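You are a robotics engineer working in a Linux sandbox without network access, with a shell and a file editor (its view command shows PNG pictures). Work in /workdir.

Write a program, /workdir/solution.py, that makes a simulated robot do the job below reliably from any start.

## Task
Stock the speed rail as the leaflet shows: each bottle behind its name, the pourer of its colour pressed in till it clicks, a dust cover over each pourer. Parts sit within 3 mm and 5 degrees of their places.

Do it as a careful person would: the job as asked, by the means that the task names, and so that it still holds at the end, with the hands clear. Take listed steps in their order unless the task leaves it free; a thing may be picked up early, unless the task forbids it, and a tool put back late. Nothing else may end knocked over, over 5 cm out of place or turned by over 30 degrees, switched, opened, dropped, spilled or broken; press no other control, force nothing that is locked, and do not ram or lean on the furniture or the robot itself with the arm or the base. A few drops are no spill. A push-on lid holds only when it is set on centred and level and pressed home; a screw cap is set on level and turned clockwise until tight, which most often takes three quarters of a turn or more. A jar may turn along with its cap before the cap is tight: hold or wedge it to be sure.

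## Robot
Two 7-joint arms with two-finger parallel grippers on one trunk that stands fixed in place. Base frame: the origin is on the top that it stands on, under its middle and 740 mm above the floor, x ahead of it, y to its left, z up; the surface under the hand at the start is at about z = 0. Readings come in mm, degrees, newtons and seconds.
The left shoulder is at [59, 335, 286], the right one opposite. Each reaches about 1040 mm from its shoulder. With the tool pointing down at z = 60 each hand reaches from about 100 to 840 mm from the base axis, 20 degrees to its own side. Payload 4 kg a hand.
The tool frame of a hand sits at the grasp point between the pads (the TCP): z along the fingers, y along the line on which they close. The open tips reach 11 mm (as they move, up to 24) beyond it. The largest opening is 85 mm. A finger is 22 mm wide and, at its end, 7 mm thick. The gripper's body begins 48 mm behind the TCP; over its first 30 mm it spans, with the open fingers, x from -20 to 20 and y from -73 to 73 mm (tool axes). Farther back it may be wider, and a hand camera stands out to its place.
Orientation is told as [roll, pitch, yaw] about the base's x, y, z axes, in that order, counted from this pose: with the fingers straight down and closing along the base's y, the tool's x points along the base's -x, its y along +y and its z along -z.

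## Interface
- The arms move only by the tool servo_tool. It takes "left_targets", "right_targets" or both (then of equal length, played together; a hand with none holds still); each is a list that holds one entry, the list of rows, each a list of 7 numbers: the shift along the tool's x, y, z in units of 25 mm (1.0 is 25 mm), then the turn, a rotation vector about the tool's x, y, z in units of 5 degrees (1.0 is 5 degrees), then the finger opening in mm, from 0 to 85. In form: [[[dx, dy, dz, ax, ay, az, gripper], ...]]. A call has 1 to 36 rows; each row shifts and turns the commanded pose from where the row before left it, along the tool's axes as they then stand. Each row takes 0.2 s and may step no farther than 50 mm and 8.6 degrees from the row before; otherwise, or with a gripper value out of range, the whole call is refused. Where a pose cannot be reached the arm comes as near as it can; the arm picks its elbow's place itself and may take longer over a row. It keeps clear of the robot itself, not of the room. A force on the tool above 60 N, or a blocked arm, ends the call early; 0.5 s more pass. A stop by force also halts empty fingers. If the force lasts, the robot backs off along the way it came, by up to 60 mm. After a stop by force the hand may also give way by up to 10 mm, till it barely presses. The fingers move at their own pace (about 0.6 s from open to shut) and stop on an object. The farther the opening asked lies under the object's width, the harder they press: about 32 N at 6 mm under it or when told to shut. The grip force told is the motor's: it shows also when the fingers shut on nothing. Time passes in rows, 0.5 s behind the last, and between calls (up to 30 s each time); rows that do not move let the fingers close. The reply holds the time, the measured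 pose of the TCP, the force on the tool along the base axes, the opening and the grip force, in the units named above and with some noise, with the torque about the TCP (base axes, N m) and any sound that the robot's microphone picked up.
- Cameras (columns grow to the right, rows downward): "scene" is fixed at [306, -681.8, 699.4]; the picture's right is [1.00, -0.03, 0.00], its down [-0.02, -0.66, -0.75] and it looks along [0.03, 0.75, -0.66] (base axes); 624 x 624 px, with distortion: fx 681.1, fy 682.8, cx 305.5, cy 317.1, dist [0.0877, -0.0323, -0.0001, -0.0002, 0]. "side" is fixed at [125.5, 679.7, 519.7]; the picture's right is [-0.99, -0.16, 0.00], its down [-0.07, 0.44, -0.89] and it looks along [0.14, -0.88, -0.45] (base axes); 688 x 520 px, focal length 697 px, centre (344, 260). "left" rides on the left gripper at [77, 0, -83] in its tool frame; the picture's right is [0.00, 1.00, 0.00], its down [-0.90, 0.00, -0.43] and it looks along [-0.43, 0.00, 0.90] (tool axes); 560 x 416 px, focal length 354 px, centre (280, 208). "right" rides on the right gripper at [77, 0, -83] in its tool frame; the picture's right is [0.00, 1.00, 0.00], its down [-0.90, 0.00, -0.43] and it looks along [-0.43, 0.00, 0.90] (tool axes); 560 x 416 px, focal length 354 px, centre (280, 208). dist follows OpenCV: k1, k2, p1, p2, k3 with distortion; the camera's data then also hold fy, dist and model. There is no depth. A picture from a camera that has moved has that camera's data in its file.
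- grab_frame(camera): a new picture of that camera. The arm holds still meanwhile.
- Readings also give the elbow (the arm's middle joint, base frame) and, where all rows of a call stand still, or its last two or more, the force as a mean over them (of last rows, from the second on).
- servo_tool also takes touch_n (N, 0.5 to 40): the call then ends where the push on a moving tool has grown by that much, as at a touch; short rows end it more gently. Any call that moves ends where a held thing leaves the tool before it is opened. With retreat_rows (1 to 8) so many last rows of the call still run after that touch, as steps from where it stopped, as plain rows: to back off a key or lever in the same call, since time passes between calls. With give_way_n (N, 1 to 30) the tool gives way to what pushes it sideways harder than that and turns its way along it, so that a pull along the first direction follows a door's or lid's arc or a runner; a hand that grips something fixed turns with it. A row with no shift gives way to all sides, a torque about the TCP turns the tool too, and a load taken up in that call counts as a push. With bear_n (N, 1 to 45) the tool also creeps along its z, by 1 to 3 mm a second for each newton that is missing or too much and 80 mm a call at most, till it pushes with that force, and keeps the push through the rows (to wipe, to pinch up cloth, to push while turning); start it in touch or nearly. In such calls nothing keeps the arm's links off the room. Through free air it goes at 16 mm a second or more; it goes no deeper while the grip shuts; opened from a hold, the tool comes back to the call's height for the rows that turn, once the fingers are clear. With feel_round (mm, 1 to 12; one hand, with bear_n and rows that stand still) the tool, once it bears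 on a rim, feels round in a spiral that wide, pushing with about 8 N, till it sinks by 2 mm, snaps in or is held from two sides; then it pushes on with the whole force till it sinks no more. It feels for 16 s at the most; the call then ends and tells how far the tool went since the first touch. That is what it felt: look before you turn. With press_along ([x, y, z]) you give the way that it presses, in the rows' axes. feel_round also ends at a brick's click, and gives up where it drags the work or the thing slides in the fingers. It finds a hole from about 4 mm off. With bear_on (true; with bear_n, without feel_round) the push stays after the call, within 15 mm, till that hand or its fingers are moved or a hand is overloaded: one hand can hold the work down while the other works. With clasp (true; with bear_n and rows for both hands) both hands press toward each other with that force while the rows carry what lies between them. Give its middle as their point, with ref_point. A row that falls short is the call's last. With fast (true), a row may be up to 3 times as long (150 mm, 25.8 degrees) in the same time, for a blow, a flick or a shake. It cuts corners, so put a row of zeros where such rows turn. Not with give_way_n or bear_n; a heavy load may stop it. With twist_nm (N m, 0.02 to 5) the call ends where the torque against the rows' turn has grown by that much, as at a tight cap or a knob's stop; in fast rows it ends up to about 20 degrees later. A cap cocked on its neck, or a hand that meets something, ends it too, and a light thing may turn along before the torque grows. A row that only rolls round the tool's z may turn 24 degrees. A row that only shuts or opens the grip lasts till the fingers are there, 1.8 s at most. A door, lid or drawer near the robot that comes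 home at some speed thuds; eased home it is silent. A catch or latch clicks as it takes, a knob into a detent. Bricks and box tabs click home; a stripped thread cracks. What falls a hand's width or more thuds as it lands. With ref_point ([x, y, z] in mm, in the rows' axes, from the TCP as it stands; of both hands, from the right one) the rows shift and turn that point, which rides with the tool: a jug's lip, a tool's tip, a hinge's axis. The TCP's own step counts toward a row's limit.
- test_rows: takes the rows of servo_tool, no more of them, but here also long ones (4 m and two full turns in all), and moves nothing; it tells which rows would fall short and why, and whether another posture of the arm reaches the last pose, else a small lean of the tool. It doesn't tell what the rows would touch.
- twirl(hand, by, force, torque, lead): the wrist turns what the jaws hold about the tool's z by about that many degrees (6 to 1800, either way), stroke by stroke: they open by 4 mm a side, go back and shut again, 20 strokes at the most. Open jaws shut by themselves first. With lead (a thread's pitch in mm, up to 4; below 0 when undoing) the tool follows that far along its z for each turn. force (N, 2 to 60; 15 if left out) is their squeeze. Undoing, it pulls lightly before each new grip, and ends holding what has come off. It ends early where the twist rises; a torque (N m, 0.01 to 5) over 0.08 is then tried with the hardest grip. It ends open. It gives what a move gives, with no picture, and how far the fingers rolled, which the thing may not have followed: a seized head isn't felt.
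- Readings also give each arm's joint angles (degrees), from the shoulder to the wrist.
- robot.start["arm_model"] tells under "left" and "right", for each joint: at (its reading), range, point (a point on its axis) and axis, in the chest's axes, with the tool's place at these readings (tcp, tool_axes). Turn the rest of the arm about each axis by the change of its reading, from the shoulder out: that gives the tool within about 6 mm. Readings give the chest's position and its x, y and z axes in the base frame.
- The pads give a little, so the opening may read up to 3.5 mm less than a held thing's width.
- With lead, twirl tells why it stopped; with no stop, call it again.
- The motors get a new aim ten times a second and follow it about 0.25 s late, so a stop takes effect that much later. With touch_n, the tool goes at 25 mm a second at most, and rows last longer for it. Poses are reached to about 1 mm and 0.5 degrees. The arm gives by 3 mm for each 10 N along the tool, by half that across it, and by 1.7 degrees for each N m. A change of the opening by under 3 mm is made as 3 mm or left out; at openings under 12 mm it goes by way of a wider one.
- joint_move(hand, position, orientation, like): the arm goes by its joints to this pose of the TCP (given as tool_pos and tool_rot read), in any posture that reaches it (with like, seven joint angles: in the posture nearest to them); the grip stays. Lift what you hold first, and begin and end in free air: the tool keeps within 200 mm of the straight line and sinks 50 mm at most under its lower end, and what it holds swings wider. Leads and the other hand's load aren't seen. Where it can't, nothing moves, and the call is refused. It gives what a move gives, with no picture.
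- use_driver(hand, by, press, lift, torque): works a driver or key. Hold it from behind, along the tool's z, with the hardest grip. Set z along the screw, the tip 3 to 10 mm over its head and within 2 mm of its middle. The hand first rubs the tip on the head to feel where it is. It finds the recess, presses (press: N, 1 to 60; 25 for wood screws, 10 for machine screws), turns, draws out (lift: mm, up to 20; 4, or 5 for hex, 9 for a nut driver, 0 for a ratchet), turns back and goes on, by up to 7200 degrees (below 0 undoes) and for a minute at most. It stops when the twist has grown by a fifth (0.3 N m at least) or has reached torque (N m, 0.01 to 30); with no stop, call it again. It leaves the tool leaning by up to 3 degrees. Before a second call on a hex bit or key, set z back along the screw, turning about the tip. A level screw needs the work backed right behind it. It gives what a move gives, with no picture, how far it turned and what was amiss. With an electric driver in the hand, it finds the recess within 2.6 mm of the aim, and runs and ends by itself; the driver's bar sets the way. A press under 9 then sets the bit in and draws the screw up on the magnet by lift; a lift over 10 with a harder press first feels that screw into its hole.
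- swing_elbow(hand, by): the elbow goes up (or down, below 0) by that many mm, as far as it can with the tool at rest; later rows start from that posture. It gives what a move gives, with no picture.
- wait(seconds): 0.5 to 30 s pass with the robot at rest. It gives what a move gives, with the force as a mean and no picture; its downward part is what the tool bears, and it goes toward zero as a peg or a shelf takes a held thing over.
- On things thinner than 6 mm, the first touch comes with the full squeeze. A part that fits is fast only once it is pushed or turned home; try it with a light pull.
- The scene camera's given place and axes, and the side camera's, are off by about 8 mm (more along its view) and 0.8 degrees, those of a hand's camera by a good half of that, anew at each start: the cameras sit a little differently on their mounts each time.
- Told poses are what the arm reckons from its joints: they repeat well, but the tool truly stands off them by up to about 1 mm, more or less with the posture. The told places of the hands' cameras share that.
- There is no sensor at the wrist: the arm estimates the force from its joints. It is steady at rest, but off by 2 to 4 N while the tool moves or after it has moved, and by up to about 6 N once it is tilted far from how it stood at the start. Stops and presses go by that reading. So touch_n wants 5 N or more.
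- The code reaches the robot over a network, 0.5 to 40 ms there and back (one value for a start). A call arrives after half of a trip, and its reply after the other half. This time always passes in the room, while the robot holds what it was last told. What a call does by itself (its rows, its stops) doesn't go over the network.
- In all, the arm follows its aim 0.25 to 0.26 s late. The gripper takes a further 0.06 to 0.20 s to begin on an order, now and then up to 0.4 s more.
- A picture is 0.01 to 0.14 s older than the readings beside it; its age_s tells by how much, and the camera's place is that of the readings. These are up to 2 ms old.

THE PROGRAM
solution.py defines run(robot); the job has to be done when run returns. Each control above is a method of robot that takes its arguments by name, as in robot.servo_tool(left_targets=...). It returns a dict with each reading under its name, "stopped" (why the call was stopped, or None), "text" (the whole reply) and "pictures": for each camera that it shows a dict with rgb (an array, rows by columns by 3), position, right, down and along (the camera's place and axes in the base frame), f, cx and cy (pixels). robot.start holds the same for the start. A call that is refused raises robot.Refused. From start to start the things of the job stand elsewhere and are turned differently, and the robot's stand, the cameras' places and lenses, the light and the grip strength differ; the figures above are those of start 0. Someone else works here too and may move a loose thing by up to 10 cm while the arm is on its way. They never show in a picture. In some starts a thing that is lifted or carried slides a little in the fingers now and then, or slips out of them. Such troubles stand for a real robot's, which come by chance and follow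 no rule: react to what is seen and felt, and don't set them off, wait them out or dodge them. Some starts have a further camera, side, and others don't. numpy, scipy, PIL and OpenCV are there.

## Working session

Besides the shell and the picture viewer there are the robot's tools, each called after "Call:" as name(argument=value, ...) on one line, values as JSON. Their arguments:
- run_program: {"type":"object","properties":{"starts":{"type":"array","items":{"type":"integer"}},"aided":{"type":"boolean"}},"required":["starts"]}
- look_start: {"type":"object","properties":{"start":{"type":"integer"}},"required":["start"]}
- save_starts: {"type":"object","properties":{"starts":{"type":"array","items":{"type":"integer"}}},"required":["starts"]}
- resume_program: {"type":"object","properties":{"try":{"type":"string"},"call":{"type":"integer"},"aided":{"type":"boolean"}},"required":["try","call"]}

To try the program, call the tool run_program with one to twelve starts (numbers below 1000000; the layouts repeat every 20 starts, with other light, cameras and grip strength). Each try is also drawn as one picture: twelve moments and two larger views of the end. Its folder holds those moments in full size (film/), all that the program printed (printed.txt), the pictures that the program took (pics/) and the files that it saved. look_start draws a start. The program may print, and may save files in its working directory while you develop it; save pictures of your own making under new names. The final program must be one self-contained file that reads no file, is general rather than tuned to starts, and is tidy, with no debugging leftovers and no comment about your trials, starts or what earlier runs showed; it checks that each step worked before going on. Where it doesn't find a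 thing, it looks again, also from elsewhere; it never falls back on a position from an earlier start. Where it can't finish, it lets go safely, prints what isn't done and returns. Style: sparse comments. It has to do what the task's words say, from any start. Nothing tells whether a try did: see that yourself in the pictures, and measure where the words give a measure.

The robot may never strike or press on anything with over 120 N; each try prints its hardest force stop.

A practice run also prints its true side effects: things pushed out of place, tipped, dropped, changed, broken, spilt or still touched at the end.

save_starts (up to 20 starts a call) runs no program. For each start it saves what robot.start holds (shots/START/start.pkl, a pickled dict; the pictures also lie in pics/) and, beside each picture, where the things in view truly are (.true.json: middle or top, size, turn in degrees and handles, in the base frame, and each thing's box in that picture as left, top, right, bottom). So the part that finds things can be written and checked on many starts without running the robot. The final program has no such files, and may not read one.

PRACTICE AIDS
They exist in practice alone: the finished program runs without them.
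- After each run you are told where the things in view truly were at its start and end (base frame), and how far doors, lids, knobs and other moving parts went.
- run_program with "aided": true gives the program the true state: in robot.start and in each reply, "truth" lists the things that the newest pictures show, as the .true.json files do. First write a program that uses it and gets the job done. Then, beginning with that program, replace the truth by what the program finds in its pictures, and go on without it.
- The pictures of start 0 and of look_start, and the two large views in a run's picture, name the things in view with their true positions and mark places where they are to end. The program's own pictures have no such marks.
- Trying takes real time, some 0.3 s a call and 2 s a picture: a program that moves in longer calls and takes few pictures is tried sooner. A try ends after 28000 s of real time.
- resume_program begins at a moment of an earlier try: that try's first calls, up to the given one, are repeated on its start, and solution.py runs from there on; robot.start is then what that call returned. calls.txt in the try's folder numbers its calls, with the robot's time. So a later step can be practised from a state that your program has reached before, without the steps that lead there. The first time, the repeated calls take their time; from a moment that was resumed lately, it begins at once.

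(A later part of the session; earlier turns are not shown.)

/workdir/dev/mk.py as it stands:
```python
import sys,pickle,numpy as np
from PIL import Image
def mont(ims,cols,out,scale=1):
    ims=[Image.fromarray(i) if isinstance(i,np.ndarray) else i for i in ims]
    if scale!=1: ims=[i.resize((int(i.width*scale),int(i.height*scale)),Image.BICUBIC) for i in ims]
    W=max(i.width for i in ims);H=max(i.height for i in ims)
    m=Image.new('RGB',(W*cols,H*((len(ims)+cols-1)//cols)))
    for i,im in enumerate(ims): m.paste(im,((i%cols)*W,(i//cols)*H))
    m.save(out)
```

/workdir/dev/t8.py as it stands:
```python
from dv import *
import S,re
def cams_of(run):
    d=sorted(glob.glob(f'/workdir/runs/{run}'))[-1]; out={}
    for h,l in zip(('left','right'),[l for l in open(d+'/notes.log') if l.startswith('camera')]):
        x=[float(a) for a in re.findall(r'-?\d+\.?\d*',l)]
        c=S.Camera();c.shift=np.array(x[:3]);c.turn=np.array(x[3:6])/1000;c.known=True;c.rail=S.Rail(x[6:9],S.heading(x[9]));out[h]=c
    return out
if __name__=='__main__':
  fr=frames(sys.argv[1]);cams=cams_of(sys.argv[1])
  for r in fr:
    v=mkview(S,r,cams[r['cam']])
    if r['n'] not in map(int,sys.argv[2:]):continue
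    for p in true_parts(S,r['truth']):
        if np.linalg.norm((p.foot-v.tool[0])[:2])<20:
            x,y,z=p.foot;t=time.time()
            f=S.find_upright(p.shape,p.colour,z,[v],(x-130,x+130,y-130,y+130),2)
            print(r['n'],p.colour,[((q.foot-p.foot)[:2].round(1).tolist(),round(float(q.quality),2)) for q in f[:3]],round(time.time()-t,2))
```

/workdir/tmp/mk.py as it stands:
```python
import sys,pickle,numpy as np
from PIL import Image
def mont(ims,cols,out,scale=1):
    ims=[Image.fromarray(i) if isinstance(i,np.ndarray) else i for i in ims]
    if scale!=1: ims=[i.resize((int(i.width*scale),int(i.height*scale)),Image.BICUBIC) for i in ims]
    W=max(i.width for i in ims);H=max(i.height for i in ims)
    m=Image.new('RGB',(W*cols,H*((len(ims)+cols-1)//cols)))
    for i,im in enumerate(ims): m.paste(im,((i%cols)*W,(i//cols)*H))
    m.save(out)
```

```bash
cd /workdir/dev; sed -n 1,420p m2.py
```

```text
def note(*words):
    print(*[np.round(np.float64(w), 2).tolist() if isinstance(w, (np.ndarray, np.floating, float)) else w for w in words], file=open('notes.log', 'a'))


# ---------------------------------------------------------------- arms

UPPER_ARM, FOREARM, WRIST_TO_TCP = 420.8, 314.3, 309.5


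def orientation(angles):
    """The tool's axes at [roll, pitch, yaw]. A pitch above 0 leans the wrist toward the yaw's heading."""
    turn = Rotation.from_euler('xyz', np.reshape(angles, (-1, 3)), degrees=True).as_matrix()
    return turn.reshape(*np.shape(angles), 3) * [-1, 1, -1]


def hand_spheres(opening):
    """The hand as spheres (x, y, z, radius) in the tool's frame."""
    y, z = opening / 2, tip_reach(opening)
    finger = [(x, y + 4, z - dz, 5) for x in (-6, 6) for dz in (5, 14, 24)]
    finger += [(0, y + 11, z - 22, 9), (0, y + 13, z - 42, 14), (0, y / 2 + 30, -42, 18), (0, 50, -65, 22), (0, 18, -68, 22)]
    body = [(0, 0, -z, 46) for z in (105, 140, 175, 215, 260, 310)]
    body += [(84, 0, -95, 29), (55, 0, -110, 18), (45, 25, -170, 30), (45, -25, -170, 30), (-52, 0, -115, 30)]
    return np.array([(x, side * y, z, r) for x, y, z, r in finger for side in (-1, 1)] + body, float)


class Trouble(Exception):
    """A step did not work."""


class Arm:
    """A hand, steered by position and [roll, pitch, yaw]; yaw counts whole turns as the wrist does."""

    def __init__(self, robot, side):
        self.robot, self.side, self.sign = robot, side, 1 if side == 'left' else -1
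        model = robot.start['arm_model'][side]
        self.shoulder = np.array([*model['point'][0][:2], model['point'][1][2]]) + robot.start['chest position']
        self.rest = np.array([250.0, 500.0 * self.sign, 380.0]), np.array([0.0, 0.0, 90.0 * self.sign])
        self.camera, self.reply, self.grip, self.heard = Camera(), robot.start, 85.0, ''
        self.angles = self.reading('tool_rot')
        self.rail = self.load = None

    def reading(self, name):
        return np.array(self.reply[f'{self.side}_{name}'], float)

    @property
    def position(self):
        return self.reading('tool_pos')

    @property
    def axes(self):
        return orientation(self.reading('tool_rot'))

    @property
    def width(self):
        return float(self.reading('width'))

    @property
    def resting(self):
        return np.linalg.norm(self.position - self.rest[0]) < 20

    @property
    def held(self):
        return Part(self.load.shape, self.load.colour, self.position + self.axes @ self.load.foot, self.axes @ self.load.axis)

    def hold(self, part):
        self.load = Part(part.shape, part.colour, (part.foot - self.position) @ self.axes, part.axis @ self.axes)

    def call(self, control, angles, **arguments):
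        """Works a control that should leave the hand near these angles; returns why it stopped short, or None."""
        try:
            reply = self.reply = getattr(self.robot, control)(**arguments)
        except self.robot.Refused as refusal:
            raise Trouble(f'a move was refused ({refusal})')
        self.angles = angles + wrap(self.reading('tool_rot') - angles)
        self.heard += str(reply.get('heard', ''))
        if self.load and (self.width < 3 or 'left the tool' in (reply['stopped'] or '')):
            self.load = None
            raise Trouble('it slipped out of the fingers')
        return reply['stopped'] or next((key for key in reply if 'out of reach' in key), None)

    def servo(self, rows, angles, **options):
        return self.call('servo_tool', angles, **{self.side + '_targets': [np.array(rows, float).tolist()]}, **options)

    def go(self, *poses, step=40.0, **options):
        """Moves through the poses, each (position, angles or None); returns why it stopped short, or None."""
        rows, passed, p, a = [], [], self.position, self.angles
        for q, b in poses:
            q, b = np.array(q, float), np.array(a if b is None else b, float)
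            n = int(max(1, np.ceil(np.linalg.norm(q - p) / step), np.ceil(abs(b - a).sum() / 8)))
            for i in range(n):
                passed.append(a + (b - a) * (i + 1) / n)
                now = orientation(a + (b - a) * i / n)
                turn = Rotation.from_matrix(now.T @ orientation(passed[-1])).as_rotvec(degrees=True)
                rows.append([*(now.T @ (q - p) / n / 25), *(turn / 5), self.grip])
            p, a = q, b
        rows.append([0] * 6 + [self.grip])
        for k in range(0, len(rows), 36):
            stopped = self.servo(rows[k:k + 36], passed[min(k + 18, len(passed) - 1)], **options)
            if stopped:
                return stopped

    def move(self, *poses, **options):
        stopped = self.go(*poses, **options)
        if stopped:
            raise Trouble(f'the {self.side} hand was stopped ({stopped})')

    def rise(self, by):
        self.move((self.position + UP * by, None))

    def fingers(self, opening):
        self.grip, self.load = opening, None
        self.servo([[0] * 6 + [opening]], self.angles)

    def release(self):
        """Backs off till the hand barely presses down, and opens the fingers."""
        for _ in range(3):
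            push = self.reading('wrist_force')[2]
            if push > 6:
                self.go((self.position + UP * (push - 2) / 2.5, None))
        self.fingers(min(self.width + 21, 85))

    def look(self):
        picture = self.robot.grab_frame(camera=self.side)['pictures'][self.side]
        return View(picture, self.camera, (self.position, self.axes), self.width)

    def posture(self, positions, angles):
        """Joint angles for these poses with the elbow straight above the line from shoulder to wrist."""
        x, y, z = np.moveaxis(orientation(angles), -1, 0)
        reach = positions - WRIST_TO_TCP * z - self.shoulder
        d, way = np.linalg.norm(reach, axis=-1), bearing(reach)
        arccos = lambda c: np.arccos(np.clip(c, -1, 1))
        lean = arccos(reach[..., 2] / d) - arccos((UPPER_ARM ** 2 + d * d - FOREARM ** 2) / (2 * UPPER_ARM * d))
        bend = arccos((d * d - UPPER_ARM ** 2 - FOREARM ** 2) / (2 * UPPER_ARM * FOREARM))
        forearm = np.sin(lean + bend)[..., None] * heading(way) + np.cos(lean + bend)[..., None] * UP
        hinge, level = unit(np.cross(forearm, z)), heading(way + 90)
        twist = np.arctan2(dot(np.cross(level, hinge), forearm), dot(level, hinge))
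        rough = self.sign * (angles[..., 2] - way)
        spin = 180 - rough - wrap(-self.sign * np.degrees(np.arctan2(dot(hinge, x), dot(hinge, y))) - rough)
        middle = np.degrees([lean, 0 * d, bend, self.sign * twist, arccos(dot(forearm, z))])
        return np.stack([-self.sign * way, *middle, spin], -1)

    def strain(self, positions, angles):
        """How near these poses bring the joints to their ends; infinite where they are out of reach."""
        joints = self.posture(positions, angles)
        slack = np.minimum(joints - [-110, -60, -90, 20, -150, 12, -145], [110, 100, 90, 141, 150, 113, 169] - joints)
        return np.where(slack.min(-1) < 0, np.inf, np.maximum([0, 0, 0, 25, 30, 12, 12] - slack, 0).sum(-1) / 3)

    def lift_elbow(self):
        plain = self.shoulder[2] + UPPER_ARM * np.cos(np.radians(self.posture(self.position, self.angles)[1]))
        sag = plain - self.reading('elbow')[2]
        if sag > 70:
            note('elbow', sag)
            self.call('swing_elbow', self.angles, hand=self.side, by=float(sag - 15))

    def unwind(self):
        """Goes to its rest in the plain posture, whatever posture it is in."""
        self.go((np.r_[self.position[:2], max(self.position[2], 380)], None))
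        position, angles = self.rest
        self.call('joint_move', angles, hand=self.side, position=position.tolist(), orientation=angles.tolist(),
                  like=self.posture(position, angles).tolist())


# ---------------------------------------------------------------- the bar

BLOCK_SIZE = (264.0, 66.0, 30.0)
COUNTER = (40, 640, -560, 560)


def cylinder_distance(points, foot, axis, low, high, radius):
    d = points - foot
    z = d @ axis
    r = np.sqrt(np.maximum(dot(d, d) - z * z, 0)) - radius
    h = np.maximum(low - z, z - high)
    return np.hypot(np.maximum(r, 0), np.maximum(h, 0)) + np.minimum(np.maximum(r, h), 0)


def box_distance(points, middle, axis, size):
    q = abs((points - middle) @ np.array([axis, np.cross(UP, axis), UP]).T) - np.array(size) / 2
    return np.linalg.norm(np.maximum(q, 0), axis=-1) + np.minimum(q.max(-1), 0)


def placed(spheres, positions, angles):
    """The middles of spheres that ride on the tool, at each of the poses."""
    return positions[..., None, :] + spheres[:, :3] @ np.swapaxes(orientation(angles), -1, -2)


def burdened_hand(opening, load):
    """The hand's spheres and those of its load, with room for the load to slide."""
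    return np.vstack([hand_spheres(opening)] + ([load.spheres() + [0, 0, 0, 6]] if load else []))


def around(point, reach):
    return point[0] - reach, point[0] + reach, point[1] - reach, point[1] + reach


class Bar:
    """What is known of the counter, and how the hands get about over it. Parts are kept by (shape, colour or number)."""

    def __init__(self, robot):
        self.arms = [Arm(robot, 'left'), Arm(robot, 'right')]
        self.parts, self.home, self.views = {}, set(), []
        self.names = self.rail = self.block = self.leaflet = None

    def others(self, *keys):
        return [part for key, part in self.parts.items() if key not in keys]

    def clearance(self, p, skip=None):
        """How far the points are from everything that is known to stand about."""
        gaps = [p[..., 2], cylinder_distance(p, np.zeros(3), UP, 0, 135, 75),
                cylinder_distance(p, np.array([10.0, 0, 0]), unit(np.array([-0.3, 0, 1])), 0, 900, 25)]
        gaps += [cylinder_distance(p, arm.shoulder, UP, *piece) for arm in self.arms for piece in ((-290, -100, 48), (-100, 60, 58))]
        if self.rail:
            gaps.append(box_distance(p, self.rail.foot - UP * RAIL_TOP / 2, self.rail.axis, (*RAIL_SIZE, RAIL_TOP)))
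        if self.block:
            gaps.append(box_distance(p, *self.block, BLOCK_SIZE))
        if self.leaflet:
            foot, axis = self.leaflet
            behind, beside = (p - foot) @ np.cross(UP, axis) + 5, abs((p - foot) @ axis) - LEAFLET_WIDTH / 2 - 15
            gaps += [np.maximum(0.5 * p[..., 2] - 0.87 * behind, beside), 190 - behind]
        gaps += [cylinder_distance(p, part.foot, part.axis, *piece) for part in self.others(skip) for piece in part.shape.hull]
        return np.min(gaps, 0)

    def emptiness(self, points):
        return np.max([view.emptiness(points) for view in self.views], 0)

    def route(self, arm, start, end, spheres, skip=None, floor=0.0):
        """Poses that lead up, over everything on the straight line and down, or None."""
        count = 3 + int(max(np.linalg.norm(end[0] - start[0]) / 15, abs(end[1] - start[1]).max() / 6))
        share = np.linspace(0, 1, count)[:, None]
        line, turns = (a + share * (b - a) for a, b in zip(start, end))
        line[:, 2] = np.maximum(line[:, 2], floor)
        points, lift, pending = placed(spheres, line, turns), np.zeros(count), np.ones(count, bool)
        while pending.any():
            gap = (self.clearance(points[pending] + lift[pending, None, None] * UP, skip) - spheres[:, 3]).min(-1)
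            pending[pending] = gap < 12
            lift += 5 * pending
            if lift.max() > 330:
                return None
        heights = np.where(lift > 0, ndimage.maximum_filter1d(line[:, 2] + lift, 3), line[:, 2])
        corners = [0]
        while corners[-1] < count - 1:
            i = corners[-1]
            corners.append(count - 1 - np.argmax(((heights[i + 1:] - heights[i]) / np.arange(1, count - i)).round(6)[::-1]))
        line[:, 2] = np.interp(np.arange(count), corners, heights[corners])
        if np.isfinite(arm.strain(line, turns)[1:]).all() and abs(np.diff(arm.posture(line, turns), axis=0)).max() < 35:
            return [(line[i], turns[i]) for i in corners] + [end]

    def travel(self, arm, position, angles, skip=None, floor=0.0):
        for other in self.arms:
            if other is not arm and not other.resting:
                self.park(other)
        spheres = burdened_hand(max(arm.width, arm.grip), arm.load)
        start, end = (arm.position, arm.angles), (np.array(position, float), np.array(angles, float))
        poses = self.route(arm, start, end, spheres, skip, floor)
        if not poses:
            via = np.array([380.0, 130.0 * arm.sign, 340.0]), np.array([0, 0, np.clip(arm.sign * end[1][2], 45, 200) * arm.sign])
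            legs = self.route(arm, start, via, spheres, skip, floor), self.route(arm, via, end, spheres, skip, floor)
            if not all(legs):
                raise Trouble(f'the {arm.side} hand has no free way')
            poses = legs[0] + legs[1]
        arm.move(*poses, step=30.0 if arm.load else 45.0)
        arm.lift_elbow()

    def park(self, arm):
        if np.linalg.norm(arm.position - arm.rest[0]) > 20:
            start, end = (arm.position, arm.angles), arm.rest
            poses = self.route(arm, start, end, hand_spheres(arm.width), floor=300)
            if not poses or arm.go(*poses, step=45.0):
                arm.unwind()

    def look_from(self, arm, position, angles, floor=0.0):
        arm.grip = 85.0
        self.travel(arm, position, angles, floor=floor)
        self.views.append(arm.look())
        return self.views[-1]

    def calibrate_on_rail(self, arm):
        """Looks over the counter till it sees the rail, then at the rail from three sides; returns it and the views."""
        s, views = arm.sign, []
        for x, y, yaw in ((300, 0, 90), (400, 120, 180), (400, -120, 180), (330, 250, 180), (300, 100, 45)):
            views.append(self.look_from(arm, [x, y * s, 400], [0, 0, yaw * s], 380))
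            rail = find_rail(views) if len(views) > 1 else None
            if rail:
                for offset, yaw in (([0, 40 * s, 0], 180), ([0, -30 * s, 0], 90), ([-85, 0, 0], 0)):
                    views.append(self.look_from(arm, rail.foot + offset + UP * 180, [0, 0, yaw * s]))
                rail, = calibrate(arm.camera, views, [calibrate_roughly(arm.camera, views, find_rail(views) or rail)])
                note('wells', refine(rail, views, LEVEL).quality)
                if refine(rail, views, LEVEL).quality > 0.55:
                    return rail, views
        raise Trouble('the rail was not found')

    def survey(self, arm):
        """Finds the rail and the parts in sight, and calibrates the hand's camera on them."""
        rail, views = self.calibrate_on_rail(arm)
        found = []
        for model, count in [(Part(shape, colour, UP * z), 1) for shape, z in ((BOTTLE, 0), (POURER, BLOCK_SIZE[2])) for colour in HUES] + [(Part(COVER, 'black', UP * 0), 4)]:
            found += [part for part in find_like(model, views, COUNTER, count)[:count] if part.quality > 0.55]
        arm.rail, *fitted = calibrate(arm.camera, views, [rail, *found])
        note('camera', arm.camera.shift.round(1), (arm.camera.turn * 1000).round(1), 'rail', arm.rail.foot.round(1), bearing(arm.rail.axis), len(found))
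        for part, rough in zip(fitted, found):
            part.quality = rough.quality
            covers = [key for key in self.parts if key[0] is COVER]
            same = [key for key in covers if np.linalg.norm(self.parts[key].foot - part.foot) < 25]
            key = (part.shape, part.colour) if part.shape is not COVER else same[0] if same else (COVER, len(covers))
            if key not in self.parts or part.quality > self.parts[key].quality:
                self.parts[key] = part
        self.rail = arm.rail
        self.names = self.names or read_names(arm.rail, views)

    def explore(self):
        for arm in self.arms:
            arm.unwind()
        for arm in self.arms:
            self.survey(arm)
        self.leaflet = find_leaflet(self.rail, self.views)
        covers = sorted((self.parts.pop(key) for key in list(self.parts) if key[0] is COVER), key=lambda p: -p.quality)[:4]
        self.parts.update({(COVER, i): cover for i, cover in enumerate(sorted(covers, key=lambda p: p.foot @ self.rail.axis))})
        for key in [*itertools.product((BOTTLE, POURER), HUES), *((COVER, i) for i in range(4))]:
            if key not in self.parts:
                self.hunt(key, [])
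        row = np.array([part.foot for part in self.others() if part.shape is POURER])
        self.block = row.mean(0) * [1, 1, 0.5], np.linalg.svd(row - row.mean(0))[2][0]
        for arm, pitch in itertools.product(self.arms, (-10, -20)):
            if not self.names:
                view = self.look_from(arm, self.rail.foot - 70 * self.rail.back + UP * 130, [0, pitch, 10 * arm.sign])
                self.names = read_names(arm.rail, [view])
        if not self.names:
            raise Trouble('the names on the rail could not be read')
        note(self.names, 'leaflet', *(self.leaflet or ()))

    def locate(self, key, view):
        """Finds the part again, close to where it was and at the same height and tilt; tells whether it did."""
        part, others = self.parts[key], self.others(key)
        found = [adjust(part, [view], others)]
        if found[0].quality < 0.5 or likeness(found[0], [view], others) < 0.1 and part.foot[2] < 100:
            found = [p for p in find_like(part, [view], around(part.foot, 130), 2, others) if p.quality > 0.5]
        note('locate', *([found[0].foot - part.foot, found[0].quality] if found else []))
        if found:
            self.parts[key] = found[0]
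        return bool(found)

    def refresh(self, view, skip):
        """Keeps up with the loose parts in plain sight, which someone may have moved."""
        for key, part in list(self.parts.items()):
            if key != skip and key not in self.home and not part.fallen:
                if len(model_edges(view, part, self.others(key))[0]) > 0.8 * len(part.edges(view.origin)[0]):
                    self.locate(key, view)

    def look_round(self, centre):
        """Pictures of the counter about this point from three sides, all by one hand."""
        yaws = np.arange(-30, 320, 15.0)
        options = []
        for arm, height in itertools.product(self.arms, (290, 350)):
            angles = np.c_[0 * yaws, 0 * yaws, yaws * arm.sign]
            spheres = hand_spheres(85)
            for pull in (0, 0.15, 0.3, 0.5):
                position = np.r_[centre[:2] + pull * ([360, 130 * arm.sign] - centre[:2]), height]
                room = (self.clearance(placed(spheres, position, angles)) - spheres[:, 3]).min(-1)
                usable = angles[(arm.strain(position, angles) < 6) & (room > 15)]
                if len(usable) > 10:
                    options.append((100 * pull + height / 20 + 5 * arm.resting - len(usable) / 2, len(options), arm, position, usable))
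        if not options:
            return []
        *_, arm, position, usable = min(options)
        stops = usable[[0, len(usable) // 2, -1]] if len(usable) < 18 else usable[len(usable) // 2 + np.array([-7, 0, 7])]
        return [self.look_from(arm, position, angles, 280) for angles in stops[::1 if abs(arm.angles[2]) < abs(stops[1, 2]) else -1]]

    def spot(self, key, views, centre):
        """The part's likeliest pose in these views, standing or fallen, or None."""
        shape, colour = key[0], key[1] if key[0] is not COVER else 'black'
        others, area = self.others(key), around(centre, 250)
        found = find_like(Part(shape, colour, UP * (BLOCK_SIZE[2] if shape is POURER else 0)), views, area, 2, others)[:1]
        if not found or found[0].quality < 0.7:
            found += find_fallen(shape, colour, views, area, others)[:1]
        best = max(found, key=lambda p: p.quality, default=None)
        note('spot', *[x for p in found for x in (p.middle.round(1), round(p.tilt), round(bearing(p.axis)), p.quality)])
        return best if best and best.quality > 0.5 else None

    def hunt(self, key, centres):
        """Looks for a part about these places, and then all over the counter."""
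        self.parts.pop(key, None)
        centres = [*centres, *(np.array([x, y, 0.0]) for y in (0, -260, 260) for x in (450, 220))]
        for _ in range(len(centres) + 3):
            centre = centres.pop(0)
            views = self.look_round(centre)
            part = self.spot(key, views, centre) if views else None
            if part and np.linalg.norm((part.middle - centre)[:2]) < 110:
                self.parts[key] = part
                return views
            if part:
                centres.insert(0, part.middle)
            if not centres:
                break
        raise Trouble('it was not found')


# ---------------------------------------------------------------- the job

NOUNS = {BOTTLE: 'bottle', POURER: 'pourer', COVER: 'dust cover'}
SEAT_HEIGHT = {BOTTLE: WELL_FLOOR, POURER: WELL_FLOOR + 150, COVER: WELL_FLOOR + 153}
HOVER = {BOTTLE: 66.0, POURER: 48.0, COVER: 76.0}
LIFT = 78.0

# How to move a part: the hand, its angles and opening for taking it, and where, at what yaw and how it is set down.
Plan = collections.namedtuple('Plan', 'arm take opening seat yaw lying')


def grip_on(part):
    """Where along its axis a part is gripped, and its width there."""
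    if part.shape is BOTTLE:
        return (70.0, 54.0) if part.fallen else (135.0, 27.0)
    return (15.3, 27.7) if part.shape is POURER else (46.0, 35.2)


def grasp_point(part, angles):
    """The TCP's place for gripping the part at each of these angles, with the pads' corners off the counter."""
    height, width = grip_on(part)
    x, _, z = np.moveaxis(orientation(angles), -1, 0)
```

```bash
cd /workdir/dev; sed -n '421,$p' m2.py; cat rec.py; cat mk.sh
```

```text
    corner = lambda way: 11 * (abs(x @ way) + abs(z @ way))
    contact = part.foot + (height + (corner(part.axis) - 11) * (part.shape is POURER))[..., None] * part.axis
    contact[..., 2] = np.maximum(contact[..., 2], corner(UP) + 3)
    return contact - (tip_reach(width) - 11) * z


def setting_pose(load, seat, yaw, lying):
    """The hand's pose that has the load upright with its foot at the seat, or level with its middle there."""
    lean = -np.degrees(np.arctan2(-load.axis[0], -load.axis[2]))
    angles = np.stack(np.broadcast_arrays(0.0, lean - lying * np.copysign(90, lean), yaw), -1)
    return seat - orientation(angles) @ (load.middle if lying else load.foot), angles


class Job(Bar):
    def __init__(self, robot):
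        super().__init__(robot)
        self.moving = self.origin = None

    def awkwardness(self, arm, key, positions, angles, opening):
        """What speaks against these poses of the hand: the joints' ends, things close by, unseen corners."""
        cost = arm.strain(positions, angles) + arm.strain(positions + UP * LIFT, angles)
        usable, spheres = np.isfinite(cost), hand_spheres(opening)
        if usable.any():
            points, radii, finger = placed(spheres, positions[usable], angles[usable]), spheres[:, 3], spheres[:, 2] > -12
            gaps = self.clearance(points, key) - radii
            cost[usable] += np.where(gaps.min(-1) < 0, np.inf, np.maximum(np.where(finger, 3 * (4 - gaps), 30 - gaps), 0).max(-1))
            if self.parts[key].fallen or abs(angles[0, 1]) > 10:
                low = ~finger & (points[..., 2] - radii < 175)
                cost[usable] += (low * np.maximum(np.minimum(radii, 20) - self.emptiness(points), 0)).sum(-1) / 8
        return cost

    def free_spots(self, key, height, reach):
        """Places over the bare counter with the most room round them, up to this reach."""
        spots = np.array([(x, y, 0.0) for x in range(170, 480, 25) for y in range(-400, 401, 25)])
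        room = np.min([self.clearance(spots + UP * 200, key) - 30, self.emptiness(spots) + 20, 0 * spots[:, 0] + reach], 0)
        for part in self.others(key):
            room = np.minimum(room, np.linalg.norm((spots - part.middle)[:, :2], axis=1) - 45)
        best = peaks((room + 500 - np.linalg.norm(spots - self.parts[key].foot, axis=1) / 100).reshape(13, -1), 8, 3)
        return np.array([spots.reshape(13, -1, 3)[k] for k in best]) + UP * height

    def ways(self, key, seat):
        """The ways to move the part, best first: a base cost, the hand's lean from its axis, the seats, whether it lies."""
        shape = key[0]
        if not self.parts[key].fallen:
            return [(abs(lean), lean, seat[None], False) for lean in (0, -15, 15, -28, 28)]
        seats = self.free_spots(key, 0, 70) if shape is BOTTLE else seat[None]
        upright = [(0, lean, seats, False) for lean in (-45, 45, -60, 60, -75, 75) + (-30, 30) * (shape is not BOTTLE)]
        spots = self.free_spots(key, shape.radius, 110)
        return upright + [(45, lean, spots, True) for lean in (-90, 90, -70, 70, -110, 110, -130, 130)]

    def plan(self, key, seat, turn):
        """The least awkward way to bring the part to its seat, turned by so much, or else a step nearer to that."""
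        part, options = self.parts[key], []
        width = grip_on(part)[1]
        for (base, lean, seats, lying), arm in itertools.product(self.ways(key, seat), self.arms):
            if options and min(options)[0] < base:
                break
            yaws = np.arange(-120, 391, 15.0) * arm.sign + (bearing(part.axis) % 15 if part.tilt > 6 else 0)
            takes = np.c_[0 * yaws, lean + np.degrees(np.arctan2(heading(yaws) @ part.axis, part.axis[2])), yaws]
            takes = takes[(abs(heading(yaws + 90) @ part.axis) < 0.12) & (abs(takes[:, 1]) < 80)]
            if not len(takes):
                continue
            grasps, openings = grasp_point(part, takes), width + np.array([22, 9])
            first = np.array([self.awkwardness(arm, key, grasps, takes, opening) for opening in openings]) + [[0], [10]]
            openings, first = openings[first.argmin(0)], first.min(0) + 3 * arm.resting + abs(takes[:, 1]) / 6 * part.fallen
            first += np.minimum(abs(takes - arm.angles).max(1), 8) / 3 + abs(takes[:, 2] - arm.angles[2]) / 60
            if not np.isfinite(first).any():
                continue
            axes = orientation(takes[first.argmin()])
            load = Part(part.shape, part.colour, (part.foot - grasps[first.argmin()]) @ axes, part.axis @ axes)
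            feet = np.repeat(seats, len(yaws), 0)
            ends, puts = setting_pose(load, feet, np.tile(yaws + (turn or 0), len(seats)), lying)
            last = self.awkwardness(arm, key, ends, puts, width + 22) + np.linalg.norm(feet - part.foot, axis=1) / 50
            last += lying * 10 * (1 - dot(orientation(puts) @ load.axis, heading(bearing(arm.shoulder - feet))))
            change = puts[:, 2] - takes[:, 2:]
            cost = base + first[:, None] + last + abs(change) / 50 + (0 if turn is None else 60 * (abs(wrap(change - turn)) > 1))
            for i, j in zip(*np.unravel_index(np.argsort(cost, None)[:12], cost.shape)):
                plan = Plan(arm, takes[i], openings[i], feet[j], puts[j, 2], lying)
                options.append((cost[i, j], len(options), plan, load, (grasps[i], takes[i]), (ends[j] + UP * HOVER[part.shape], puts[j])))
        for cost, _, plan, load, start, end in sorted(options)[:60]:
            if cost < np.inf and self.route(plan.arm, start, end, burdened_hand(width, load), key, start[0][2] + LIFT):
                note('plan', cost, plan.arm.side, start[1], end[1], *([plan.opening, plan.seat, plan.lying] if part.fallen else []))
                return plan
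        raise Trouble('no hand has room to take it')

    def approach(self, key, seat):
        """Brings a hand over the part and keeps after it till a picture shows it there; returns the plan."""
        watching = turn = None
        for _ in range(9):
            plan, part = self.plan(key, seat, turn), self.parts[key]
            arm, grasp = plan.arm, grasp_point(part, plan.take)
            arm.grip = plan.opening
            if arm is watching and np.linalg.norm((arm.position - grasp)[:2]) < 8 and abs(arm.angles - plan.take).max() < 6:
                return plan
            self.travel(arm, np.r_[grasp[:2], part.spheres()[:, 2].max() + 48], plan.take, floor=200)
            view = arm.look()
            watching = arm if self.locate(key, view) else None
            self.refresh(view, key)
            if not watching:
                self.hunt(key, [part.middle])
                turn = None
            elif part.shape is POURER and not part.fallen:
                turn = wrap(bearing(arm.rail.axis) - spout_direction(self.parts[key], view))
        raise Trouble('it does not stay in place')

    def grip(self, arm, key, angles):
        part = self.parts[key]
        grasp = grasp_point(part, angles)
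        arm.move((np.r_[grasp[:2], arm.position[2] - 12], angles))
        if arm.go((grasp, None), step=10, touch_n=8) and arm.position[2] > grasp[2] + 3:
            raise Trouble('the fingers met something')
        seen = adjust(part, [arm.look()], self.others(key), 6)
        note('before', seen.foot - part.foot, seen.quality)
        if seen.quality < 0.35:
            raise Trouble('it is no longer between the fingers')
        if np.linalg.norm(grasp_point(seen, angles) - arm.position) > 1.8:
            arm.move((grasp_point(seen, angles), None))
        arm.fingers(0)
        if abs(arm.width - grip_on(part)[1]) > 3:
            raise Trouble('the fingers did not get it')
        arm.hold(seen)
        arm.load.foot[1] = arm.load.axis[1] = 0
        self.origin = arm.position, arm.angles

    def sight(self, arm, key, seat, below):
        """Looks at the part in the hand and at what it goes onto; returns the seat."""
        view, before = arm.look(), arm.held
        held = fit_in_hand(before, view)
        note('in hand', arm.width, (held.foot - before.foot) @ arm.axes, held.tilt, held.quality)
        if held.quality < 0.35:
            raise Trouble('it has shifted in the fingers')
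        arm.hold(held)
        self.parts[key] = held
        if below:
            base = adjust(self.parts[below], [view], self.others(below), 5)
            note('base', base.foot - self.parts[below].foot, base.quality)
            if base.quality > 0.4:
                self.parts[below] = base
            seat = np.r_[self.parts[below].foot[:2], seat[2]]
        return seat

    def set_down(self, arm, key, plan, seat, below):
        """Carries the held part to its seat and lowers it till it rests there."""
        hover, misses = UP * HOVER[key[0]], 0
        nudges = [(0, 0), (0, 0), (2, 0), (-2, 0), (0, 2), (0, -2)]
        self.travel(arm, *setting_pose(arm.load, seat + hover, plan.yaw, plan.lying), skip=key, floor=arm.position[2] + LIFT)
        for _ in range(len(nudges) + 3):
            seat = self.sight(arm, key, seat, below)
            goal, angles = setting_pose(arm.load, seat, plan.yaw, plan.lying)
            if np.linalg.norm((goal - arm.position)[:2]) < 6 and abs(angles[1] - arm.angles[1]) < 4:
                goal += np.dot(nudges[misses], heading(plan.yaw + np.array([0, 90])))
                arm.move((goal + hover - UP * 12, angles))
                touched = arm.go((goal - UP * 9, None), step=10, touch_n=7)
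                note('touch', bool(touched), arm.position - goal)
                if touched and arm.position[2] < goal[2] + 10:
                    self.parts[key] = arm.held if plan.lying else Part(key[0], arm.load.colour, seat)
                    return
                misses += 1
                if misses == len(nudges):
                    break
            arm.move((np.r_[arm.position[:2], max(arm.position[2], (goal + hover)[2])], None), (goal + hover, angles))
        raise Trouble('it does not go in')

    def press(self, arm):
        for force in (28, 38):
            if 'snap' not in arm.heard:
                arm.go((arm.position - UP * force * 0.8, None), step=2, touch_n=force)
        note('press', arm.heard)
        return 'snap' in arm.heard

    def put(self, key, index):
        """One try at bringing a part to its place, or a step nearer to it; tells whether it is home."""
        shape, colour = key[0], self.names[index]
        place = lambda rail: np.r_[rail.well(index)[:2], SEAT_HEIGHT[shape]]
        plan = self.approach(key, place(self.rail))
        arm, fallen = plan.arm, self.parts[key].fallen
        aside = plan.lying or fallen and shape is BOTTLE
        self.grip(arm, key, plan.take)
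        arm.heard = ''
        below = None if aside else {POURER: (BOTTLE, colour), COVER: (POURER, colour)}.get(shape)
        self.set_down(arm, key, plan, plan.seat if aside else place(arm.rail), below)
        clicked = shape is POURER and not fallen and self.press(arm)
        arm.release()
        part = self.parts[key]
        arm.rise(max(50, part.spheres()[:, 2].max() + 48 - arm.position[2]))
        view = arm.look()
        seen = adjust(part, [view], self.others(key))
        note('placed', seen.foot - part.foot, seen.quality)
        if not clicked and (seen.quality < 0.4 or np.linalg.norm(seen.foot - part.foot) > 3.5):
            raise Trouble('it is not where it was put')
        if seen.quality > 0.4:
            self.parts[key] = seen
        self.refresh(view, key)
        return clicked if shape is POURER else not aside

    def let_go(self, arm):
        """Sets down what the hand holds, where it came from if it can, and draws the hand up."""
        with contextlib.suppress(Trouble):
            if arm.load:
                self.travel(arm, self.origin[0] + UP * 45, self.origin[1], skip=self.moving, floor=arm.position[2] + 30)
        with contextlib.suppress(Trouble):
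            if arm.load:
                arm.go((arm.position - UP * (arm.held.spheres()[:, 2].min() + 15), None), step=10, touch_n=7)
        if arm.grip < 10:
            arm.release()
        arm.go((np.r_[arm.position[:2], max(arm.position[2], 280)], None))

    def stock(self, key, index, lost=()):
        """Brings one part to its place, looking for it afresh after each mishap."""
        self.moving, why = key, 'it did not go home'
        self.home.discard(key)
        for _ in range(7):
            try:
                if lost:
                    self.hunt(key, lost)
                    lost = ()
                if self.put(key, index):
                    return self.home.add(key)
            except Trouble as trouble:
                why = trouble
                note('trouble', trouble)
                if key not in self.parts:
                    break
                busy = [arm for arm in self.arms if not arm.resting]
                for arm in busy:
                    self.let_go(arm)
                lost = [arm.position for arm in busy] or [self.parts[key].middle]
        raise Trouble(why)

    def missing_covers(self):
        """Those covers that a last look from above doesn't show on their pourers."""
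        arm = min(self.arms, key=lambda arm: arm.resting)
        missing = {key for key in self.home if key[0] is COVER}
        for side in (-1, 1):
            position = self.rail.foot + side * 60 * self.rail.axis + UP * 290
            view = self.look_from(arm, position, [0, 0, (150 if position[0] < 300 else 180) * arm.sign])
            qualities = {key: adjust(self.parts[key], [view], self.others(key), 5).quality for key in missing}
            note('last look', *qualities.values())
            missing = {key for key in missing if qualities[key] < 0.4}
        return missing

    def work(self):
        self.explore()
        undone = {}
        steps = [(shape, index) for shape in NOUNS for index in ((0, 2, 1, 3) if shape is BOTTLE else range(4))]
        for shape, index in steps:
            colour = self.names[index]
            if colour not in undone:
                note('==', NOUNS[shape], colour)
                try:
                    self.stock((shape, index if shape is COVER else colour), index)
                except Trouble as trouble:
                    undone[colour] = f'the {colour} place from its {NOUNS[shape]} on: {trouble}'
        for key in self.missing_covers():
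            self.stock(key, key[1], [self.parts[key].middle])
        return list(undone.values())


def run(robot):
    job = Job(robot)
    try:
        undone = job.work()
    except Trouble as trouble:
        undone = [f'the whole job: {trouble}']
    for arm in job.arms:
        job.park(arm)
    for line in undone:
        print('Not done:', line)

# ---- development recorder (not part of the final program)
import pickle as _pk
INJECT=[]; SEED=0; FRAC=(0.05,0.9)
_cur=[None]; _note=note
def note(*w):
    if w[0]=='==': _cur[0]=w[1]
    _note(*w)
class _Rec:
    def __init__(s,robot):
        s._r=robot; s.start=robot.start; s.Refused=robot.Refused; s.n=0; s.state=robot.start; s.log=open('calls.log','w'); s.truth=robot.start.get('truth')
        s.rng=np.random.default_rng(int(abs(robot.start['left_tool_pos'][0])*10)+SEED); s.lastgrip=False
        s.plan={k:int(s.rng.integers(4)) for k in INJECT}; s.count={k:0 for k in ('bottle','pourer','dust cover')}
    def __getattr__(s,name):
        f=getattr(s._r,name)
        def call(**kw):
            if name=='servo_tool':
                key='left_targets' if 'left_targets' in kw else 'right_targets'; rows=kw[key][0]; w=s.state[key[:-7]+'width']
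                if s.lastgrip and len(rows)>3 and w>5:
                    kind=_cur[0]; s.count[kind]+=1
                    if s.plan.get(kind)==s.count[kind]-1:
                        k=int(s.rng.uniform(*FRAC)*(len(rows)-2))+1
                        rows=[list(r) for r in rows[:k+2]]+[[0]*7]*3
                        for r in rows[k:k+2]: r[6]=min(w+12,85)
                        kw[key]=[rows]; note('INJECT',k)
                s.lastgrip=len(rows)==1 and rows[0][6]==0
            r=f(**kw); s.n+=1
            if r.get('truth'): s.truth=r['truth']
            if name=='grab_frame':
                _pk.dump(dict(cam=kw['camera'],pic=r['pictures'][kw['camera']],truth=r.get('truth'),state={k:v for k,v in s.state.items() if k not in('pictures','truth','arm_model')}),open(f'f{s.n:04d}.pkl','wb'))
                s.log.write(f'{s.n} pic {kw["camera"]}\n')
            elif 't' in r:
                s.state=r; h='left' if 'left_targets' in kw or kw.get('hand')=='left' else 'right'
                ex={k:v for k,v in r.items() if not k.startswith(('left_','right_','chest','left joints','right joints','stopped','stops so')) and k not in('t','text','truth','pictures')}
                s.log.write(f"{s.n} t={r['t']} {name[:5]} {h[0]} {r[h+'_tool_pos']} {r[h+'_tool_rot']} F{r[h+'_wrist_force']} w{r[h+'_width']}/{r[h+'_finger_force']} ez{r[h+'_elbow'][2]:.0f} j7 {r[h+'_joint angles'][6]:.0f} {(r['stopped'] or '')[:90]} {ex or ''}\n")
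            else: s.log.write(f'{s.n} {name} {r["text"][:300]}\n')
            s.log.flush()
            return r
        return call
_run=run
def run(robot):
    _run(_Rec(robot))
cd /workdir/dev; cat v2.py m2.py > S.py; cat S.py rec.py > ../solution.py
if [ -n "$1" ]; then sed -i "s/^INJECT=\[\]; SEED=0; FRAC=.*/$1/" ../solution.py; fi
```

```bash
cd /workdir/dev; sed -n 328,372p v2.py; cat nl.sh; cat t20.py; cat t19.py; ls ../runs | tail -30; df -h /workdir | tail -1
```

```text
    a, b, c = strength[rows, k - 1], strength[rows, k], strength[rows, k + 1]
    offset = steps[k] + 0.25 * np.clip((a - c) / np.minimum(a - 2 * b + c, -1e-6), -1, 1)
    weight = np.clip((b - 0.8) / 3.0, 0, 1) * (rating.max(1) > 0)
    return points, slope, offset, weight


def jacobian(points, slope, pivot):
    return np.hstack([slope, np.cross(points - pivot, slope)])


ON_TABLE = np.diag([30.0, 30, 0, 0, 0, 0])
LEVEL = np.diag([30.0, 30, 0, 0, 0, 0.3])
FREE = np.diag([30.0, 30, 30, 0.3, 0.3, 0.3])


def refine(model, views, freedom, others=(), pivot=None, reaches=(4, 3, 2, 2, 2)):
    """Fits the model to the views' edges. The columns of freedom are the likely shifts and turns about the pivot."""
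    pivot = model.middle if pivot is None else pivot
    x, fitted = np.zeros(freedom.shape[1]), model
    for reach in reaches:
        lhs, rhs, good, count = np.eye(len(x)), -x, 0.0, 0
        for view in views:
            points, slope, offset, weight = match_edges(view, fitted, others, reach)
            rows = jacobian(points, slope, pivot) @ freedom
            good, count = good + (weight * (abs(offset) < 1)).sum(), count + len(offset)
            weight = weight / (1 + (offset / (0.3 * reach)) ** 2)
            lhs, rhs = lhs + rows.T @ (rows * weight[:, None]), rhs + rows.T @ (weight * offset)
        x = x + np.linalg.solve(lhs, rhs)
        twist = freedom @ x
        fitted = model.moved(twist[:3], twist[3:], pivot)
    fitted.quality = good / max(count, 40)
    return fitted


def search(model, views, twists, others=(), pivot=None):
    """Moves the model by that one of the given small twists which best suits the views' edges."""
    pivot = model.middle if pivot is None else pivot
    total = np.zeros(len(twists))
    for view in views:
        points, uv, across, slope = model_edges(view, model, others)
        if len(uv):
            offsets = twists @ jacobian(points, slope, pivot).T
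            reach = min(np.ceil(abs(offsets).max()) + 2, 90)
            strength = edge_profile(view, uv, across, reach)[1]
            strength = strength / (strength + 4)
cat /workdir/runs/$1/notes.log | python -c "
import sys,re
for l in sys.stdin: print(re.sub(r'(\d+\.\d\d)\d+',r'\1',l.rstrip()).replace('.0,',',').replace('.0]',']').replace(', ',','))" | cut -c1-${3:-100} | awk '/^==/{printf "\n"}{printf "%s | ",$0}' | sed -n "${2:-1,99}p" ; echo
from dv import *
import S,collections
D=pickle.load(open('/tmp/spout.pkl','rb'));E=collections.defaultdict(list);ims=[]
for run,n,kind,v,q,yaw in D:
    q.shape=S.POURER;v=mkview(S,*v)
    e=S.wrap(S.spout_direction(q,v)-yaw);E[kind].append(e)
    if abs(e)>6:
        print(run,n,kind,q.colour,round(e),round(S.wrap(yaw-S.bearing(v.origin-q.foot))))
        im=draw(S,v,[q],5);c=(v.project(q.at(30))*5).astype(int);ims.append(im[max(c[1]-200,0):c[1]+200,c[0]-200:c[0]+200])
for k in E: a=np.abs(E[k]);print(k,len(a),np.median(a).round(1),np.sort(a)[-12:].round())
if ims:mont(ims,4,'/tmp/a.png',.9)
from dv import *
import S,os,collections,itertools
from t8 import cams_of
ims=[];E=[];D=[]
for d in sorted(glob.glob('/workdir/runs/009*')+glob.glob('/workdir/runs/01[0124]*')):
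    run=os.path.basename(d);cams=cams_of(run)
    if len(cams)<2:continue
    for r in frames(run):
        h=r['cam']
        if r['n']<26 or h=='scene':continue
        st=r['state'];tp=np.array(st[h+'_tool_pos'])
        P=[p for p in true_parts(S,r['truth']) if p.shape is S.POURER and np.linalg.norm((p.foot-tp)[:2])<12]
        if not P or st[h+'_finger_force']>10 or any('cover' in t['name'] and np.linalg.norm(np.array(t['centre'])[:2]-tp[:2])<12 for t in r['truth']):continue
        v=mkview(S,r,cams[h]);p=P[0];dz=tp[2]-p.foot[2]
        held=st[h+'_finger_force']>10
        kind='held' if held else 'low' if dz<40 else 'hover' if p.foot[2]<100 else 'placed'
        q=S.fit_in_hand(p,v) if held else S.adjust(p,[v],[],6)
        D.append((run,r['n'],kind,(dict(r,truth=None),cams[h]),q,p.yaw))
pickle.dump(D,open('/tmp/spout.pkl','wb'))
009_start25
009_start26
010_start27
010_start28
010_start29
010_start30
010_start31
010_start32
010_start33
011_start36
012_start24
012_start28
012_start32
012_start34
012_start35
012_start38
012_start39
013_start21
013_start22
013_start23
014_start22
014_start40
014_start41
014_start43
014_start45
014_start46
014_start47
014_start49
014_start50
014_start51
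/dev/vda        252G  4.1G   78G   6% /
```

View /workdir/start0/pics/000_scene.png

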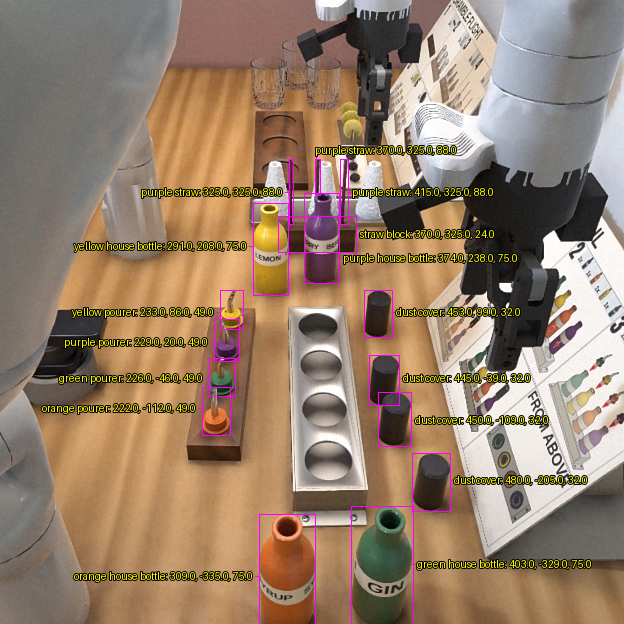

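```bash
cd /workdir/dev; cat dv.py; cat t8.py | head -30; grep -h before ../runs/01[24]*/notes.log | awk '{print $NF}' | sort -n | head -20 | tr '\n' ' '; grep -n -B4 -A3 "before.* 0\.[234]" ../runs/014_start4[67]/notes.log | cut -c1-160 | head -50
```

```text
import pickle,glob,numpy as np,cv2,time,sys
from mk import *
np.set_printoptions(precision=2,suppress=True,linewidth=200)
def frames(pat):
    d=sorted(glob.glob(f'/workdir/runs/{pat}'))[-1]
    out=[]
    for f in sorted(glob.glob(d+'/f0*.pkl')):
        r=pickle.load(open(f,'rb')); r['n']=int(f[-8:-4]); out.append(r)
    return out
def mkview(S,r,cam): 
    st=r['state'];h=r['cam'];v=S.View(r['pic'],cam,(np.array(st[h+'_tool_pos']),ori(*st[h+'_tool_rot'])),st[h+'_width']); v.raw=r['pic']['rgb']; v.rec=r; return v
def draw(S,v,models,scale=2,others=()):
    im=cv2.resize(v.raw,None,fx=scale,fy=scale,interpolation=cv2.INTER_CUBIC)
    cs,_=cv2.findContours((v.open<.5).astype(np.uint8),cv2.RETR_LIST,cv2.CHAIN_APPROX_SIMPLE)
    cv2.drawContours(im,[c*scale for c in cs],-1,(0,255,0),1)
    for m in models:
        if m is None: continue
        _,uv,_,_=S.model_edges(v,m,[o for o in others if o is not m])
        for u in (uv+.5)*scale-.5: cv2.circle(im,(int(round(u[0])),int(round(u[1]))),0 if scale<3 else 1,(0,255,255) if getattr(m,'colour','')else(255,0,0),-1)
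    return im
def true_parts(S,T):
    out=[]
    for t in T:
        n=t['name']; c=n.split()[0]
        if t['tilt']>2: continue
        if 'bottle' in n: out.append(S.Part(S.BOTTLE,c,[*t['centre'][:2],t['foot_top_z'][0]]))
        elif n.endswith('pourer'): out.append(S.Part(S.POURER,c,[*t['centre'][:2],t['foot_top_z'][0]+22])); out[-1].yaw=t['yaw']
        elif 'cover' in n: out.append(S.Part(S.COVER,'black',[*t['centre'][:2],t['foot_top_z'][0]]))
    return out

from scipy.spatial.transform import Rotation as Rot
def ori(r=0,p=0,y=0): return Rot.from_euler('xyz',[r,p,y],degrees=True).as_matrix()@np.diag([-1.,1.,-1.])
def old(run,n):
    r=pickle.load(open(f'/workdir/runs/{run}/{n}.pkl','rb')); c=list(r['pictures'])[0]
    return dict(cam=c,pic=r['pictures'][c],truth=r['truth'],state=r['state'],n=n)
from dv import *
import S,re
def cams_of(run):
    d=sorted(glob.glob(f'/workdir/runs/{run}'))[-1]; out={}
    for h,l in zip(('left','right'),[l for l in open(d+'/notes.log') if l.startswith('camera')]):
        x=[float(a) for a in re.findall(r'-?\d+\.?\d*',l)]
        c=S.Camera();c.shift=np.array(x[:3]);c.turn=np.array(x[3:6])/1000;c.known=True;c.rail=S.Rail(x[6:9],S.heading(x[9]));out[h]=c
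    return out
if __name__=='__main__':
  fr=frames(sys.argv[1]);cams=cams_of(sys.argv[1])
  for r in fr:
    v=mkview(S,r,cams[r['cam']])
    if r['n'] not in map(int,sys.argv[2:]):continue
    for p in true_parts(S,r['truth']):
        if np.linalg.norm((p.foot-v.tool[0])[:2])<20:
            x,y,z=p.foot;t=time.time()
            f=S.find_upright(p.shape,p.colour,z,[v],(x-130,x+130,y-130,y+130),2)
            print(r['n'],p.colour,[((q.foot-p.foot)[:2].round(1).tolist(),round(float(q.quality),2)) for q in f[:3]],round(time.time()-t,2))
0.28 0.35 0.44 0.44 0.47999998927116394 0.47999998927116394 0.49 0.5099999904632568 0.53 0.54 0.55 0.550000011920929 0.550000011920929 0.56 0.56 0.56 0.56 0.56 0.5799999833106995 0.5799999833106995 ../runs/014_start46/notes.log-12-plan 10.4 right [-0.0, 0.0, -15.0] [0.0, 0.0, -15.0]
../runs/014_start46/notes.log-13-locate [-0.66, 1.01, 0.0] 0.69
../runs/014_start46/notes.log-14-locate [-2.94, 0.45, 0.0] 0.82
../runs/014_start46/notes.log-15-plan 7.53 right [-0.0, 0.0, -15.0] [0.0, 0.0, -15.0]
../runs/014_start46/notes.log:16:before [0.67, -0.06, 0.0] 0.44
../runs/014_start46/notes.log-17-trouble it slipped out of the fingers
../runs/014_start46/notes.log-18-spot [484.1, -192.7, 75.0] 0 0 0.72
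../runs/014_start46/notes.log-19-plan 7.89 right [-0.0, 0.0, -255.0] [0.0, 0.0, -240.0]
--
../runs/014_start47/notes.log-21-plan 7.85 left [0.0, 0.0, 90.0] [0.0, 0.0, 90.0]
../runs/014_start47/notes.log-22-locate [0.95, -1.16, 0.0] 0.91
../runs/014_start47/notes.log-23-locate [0.44, 1.02, 0.0] 0.8
../runs/014_start47/notes.log-24-plan 4.85 left [0.0, 0.0, 90.0] [0.0, 0.0, 90.0]
../runs/014_start47/notes.log:25:before [-0.1, 0.36, 0.0] 0.85
../runs/014_start47/notes.log-26-in hand 27.2 [0.02, 0.16, -0.79] 0.41 0.93
../runs/014_start47/notes.log-27-touch True [0.39, -0.77, 0.99]
../runs/014_start47/notes.log-28-placed [-0.23, -0.06, 0.0] 0.87
--
../runs/014_start47/notes.log-120-plan 12.46 right [-0.0, 0.0, -240.0] [0.0, 0.0, -115.19]
../runs/014_start47/notes.log-121-elbow 82.31
../runs/014_start47/notes.log-122-locate [0.36, 0.59, 0.0] 0.89
../runs/014_start47/notes.log-123-plan 7.46 right [-0.0, 0.0, -240.0] [0.0, 0.0, -112.19]
../runs/014_start47/notes.log:124:before [-0.38, 0.45, 0.0] 0.65
../runs/014_start47/notes.log-125-in hand 28.0 [1.06, -0.27, -0.51] 0.29 0.65
../runs/014_start47/notes.log-126-base [0.43, -0.21, 0.0] 0.85
../runs/014_start47/notes.log-127-touch True [-0.03, -0.31, 1.91]
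--
../runs/014_start47/notes.log-131-== dust cover green
../runs/014_start47/notes.log-132-plan 12.52 right [-0.0, 0.0, -105.0] [0.0, 0.0, -135.0]
../runs/014_start47/notes.log-133-locate [0.15, -0.59, 0.0] 0.67
../runs/014_start47/notes.log-134-plan 10.14 right [-0.0, 0.0, -105.0] [0.0, 0.0, -135.0]
../runs/014_start47/notes.log:135:before [-0.08, -0.65, 0.0] 0.28
../runs/014_start47/notes.log-136-trouble it is no longer between the fingers
../runs/014_start47/notes.log-137-spot [474.2, 144.9, 32.0] 0 0 0.65 [420.4, -24.7, 41.5] 92 -90 0.35
../runs/014_start47/notes.log-138-plan 11.08 right [-0.0, 0.0, -225.0] [0.0, 0.0, -150.0]
../runs/014_start47/notes.log-139-locate [-0.57, 1.43, 0.0] 0.92
../runs/014_start47/notes.log-140-plan 11.29 right [-0.0, 0.0, -225.0] [0.0, 0.0, -150.0]
../runs/014_start47/notes.log:141:before [-0.98, 0.53, 0.0] 0.35
../runs/014_start47/notes.log-142-in hand 35.2 [2.81, -1.05, -1.91] 0.46 0.79
../runs/014_start47/notes.log-143-base [-0.03, 1.62, 0.0] 0.73
../runs/014_start47/notes.log-144-touch True [0.07, 0.42, 2.0]
--
../runs/014_start47/notes.log-150-elbow 71.89
../runs/014_start47/notes.log-151-locate [-1.02, 2.27, 0.0] 0.8
../runs/014_start47/notes.log-152-locate [-0.93, 1.92, 0.0] 0.66
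../runs/014_start47/notes.log-153-plan 29.1 right [-0.0, 0.0, -225.0] [0.0, 0.0, -225.0]
../runs/014_start47/notes.log:154:before [-0.4, 1.13, 0.0] 0.49
../runs/014_start47/notes.log-155-in hand 35.2 [1.57, -0.31, -1.67] 0.28 0.89
../runs/014_start47/notes.log-156-base [-0.28, 0.04, 0.0] 0.89
../runs/014_start47/notes.log-157-touch True [-0.11, 0.22, 1.57]
```

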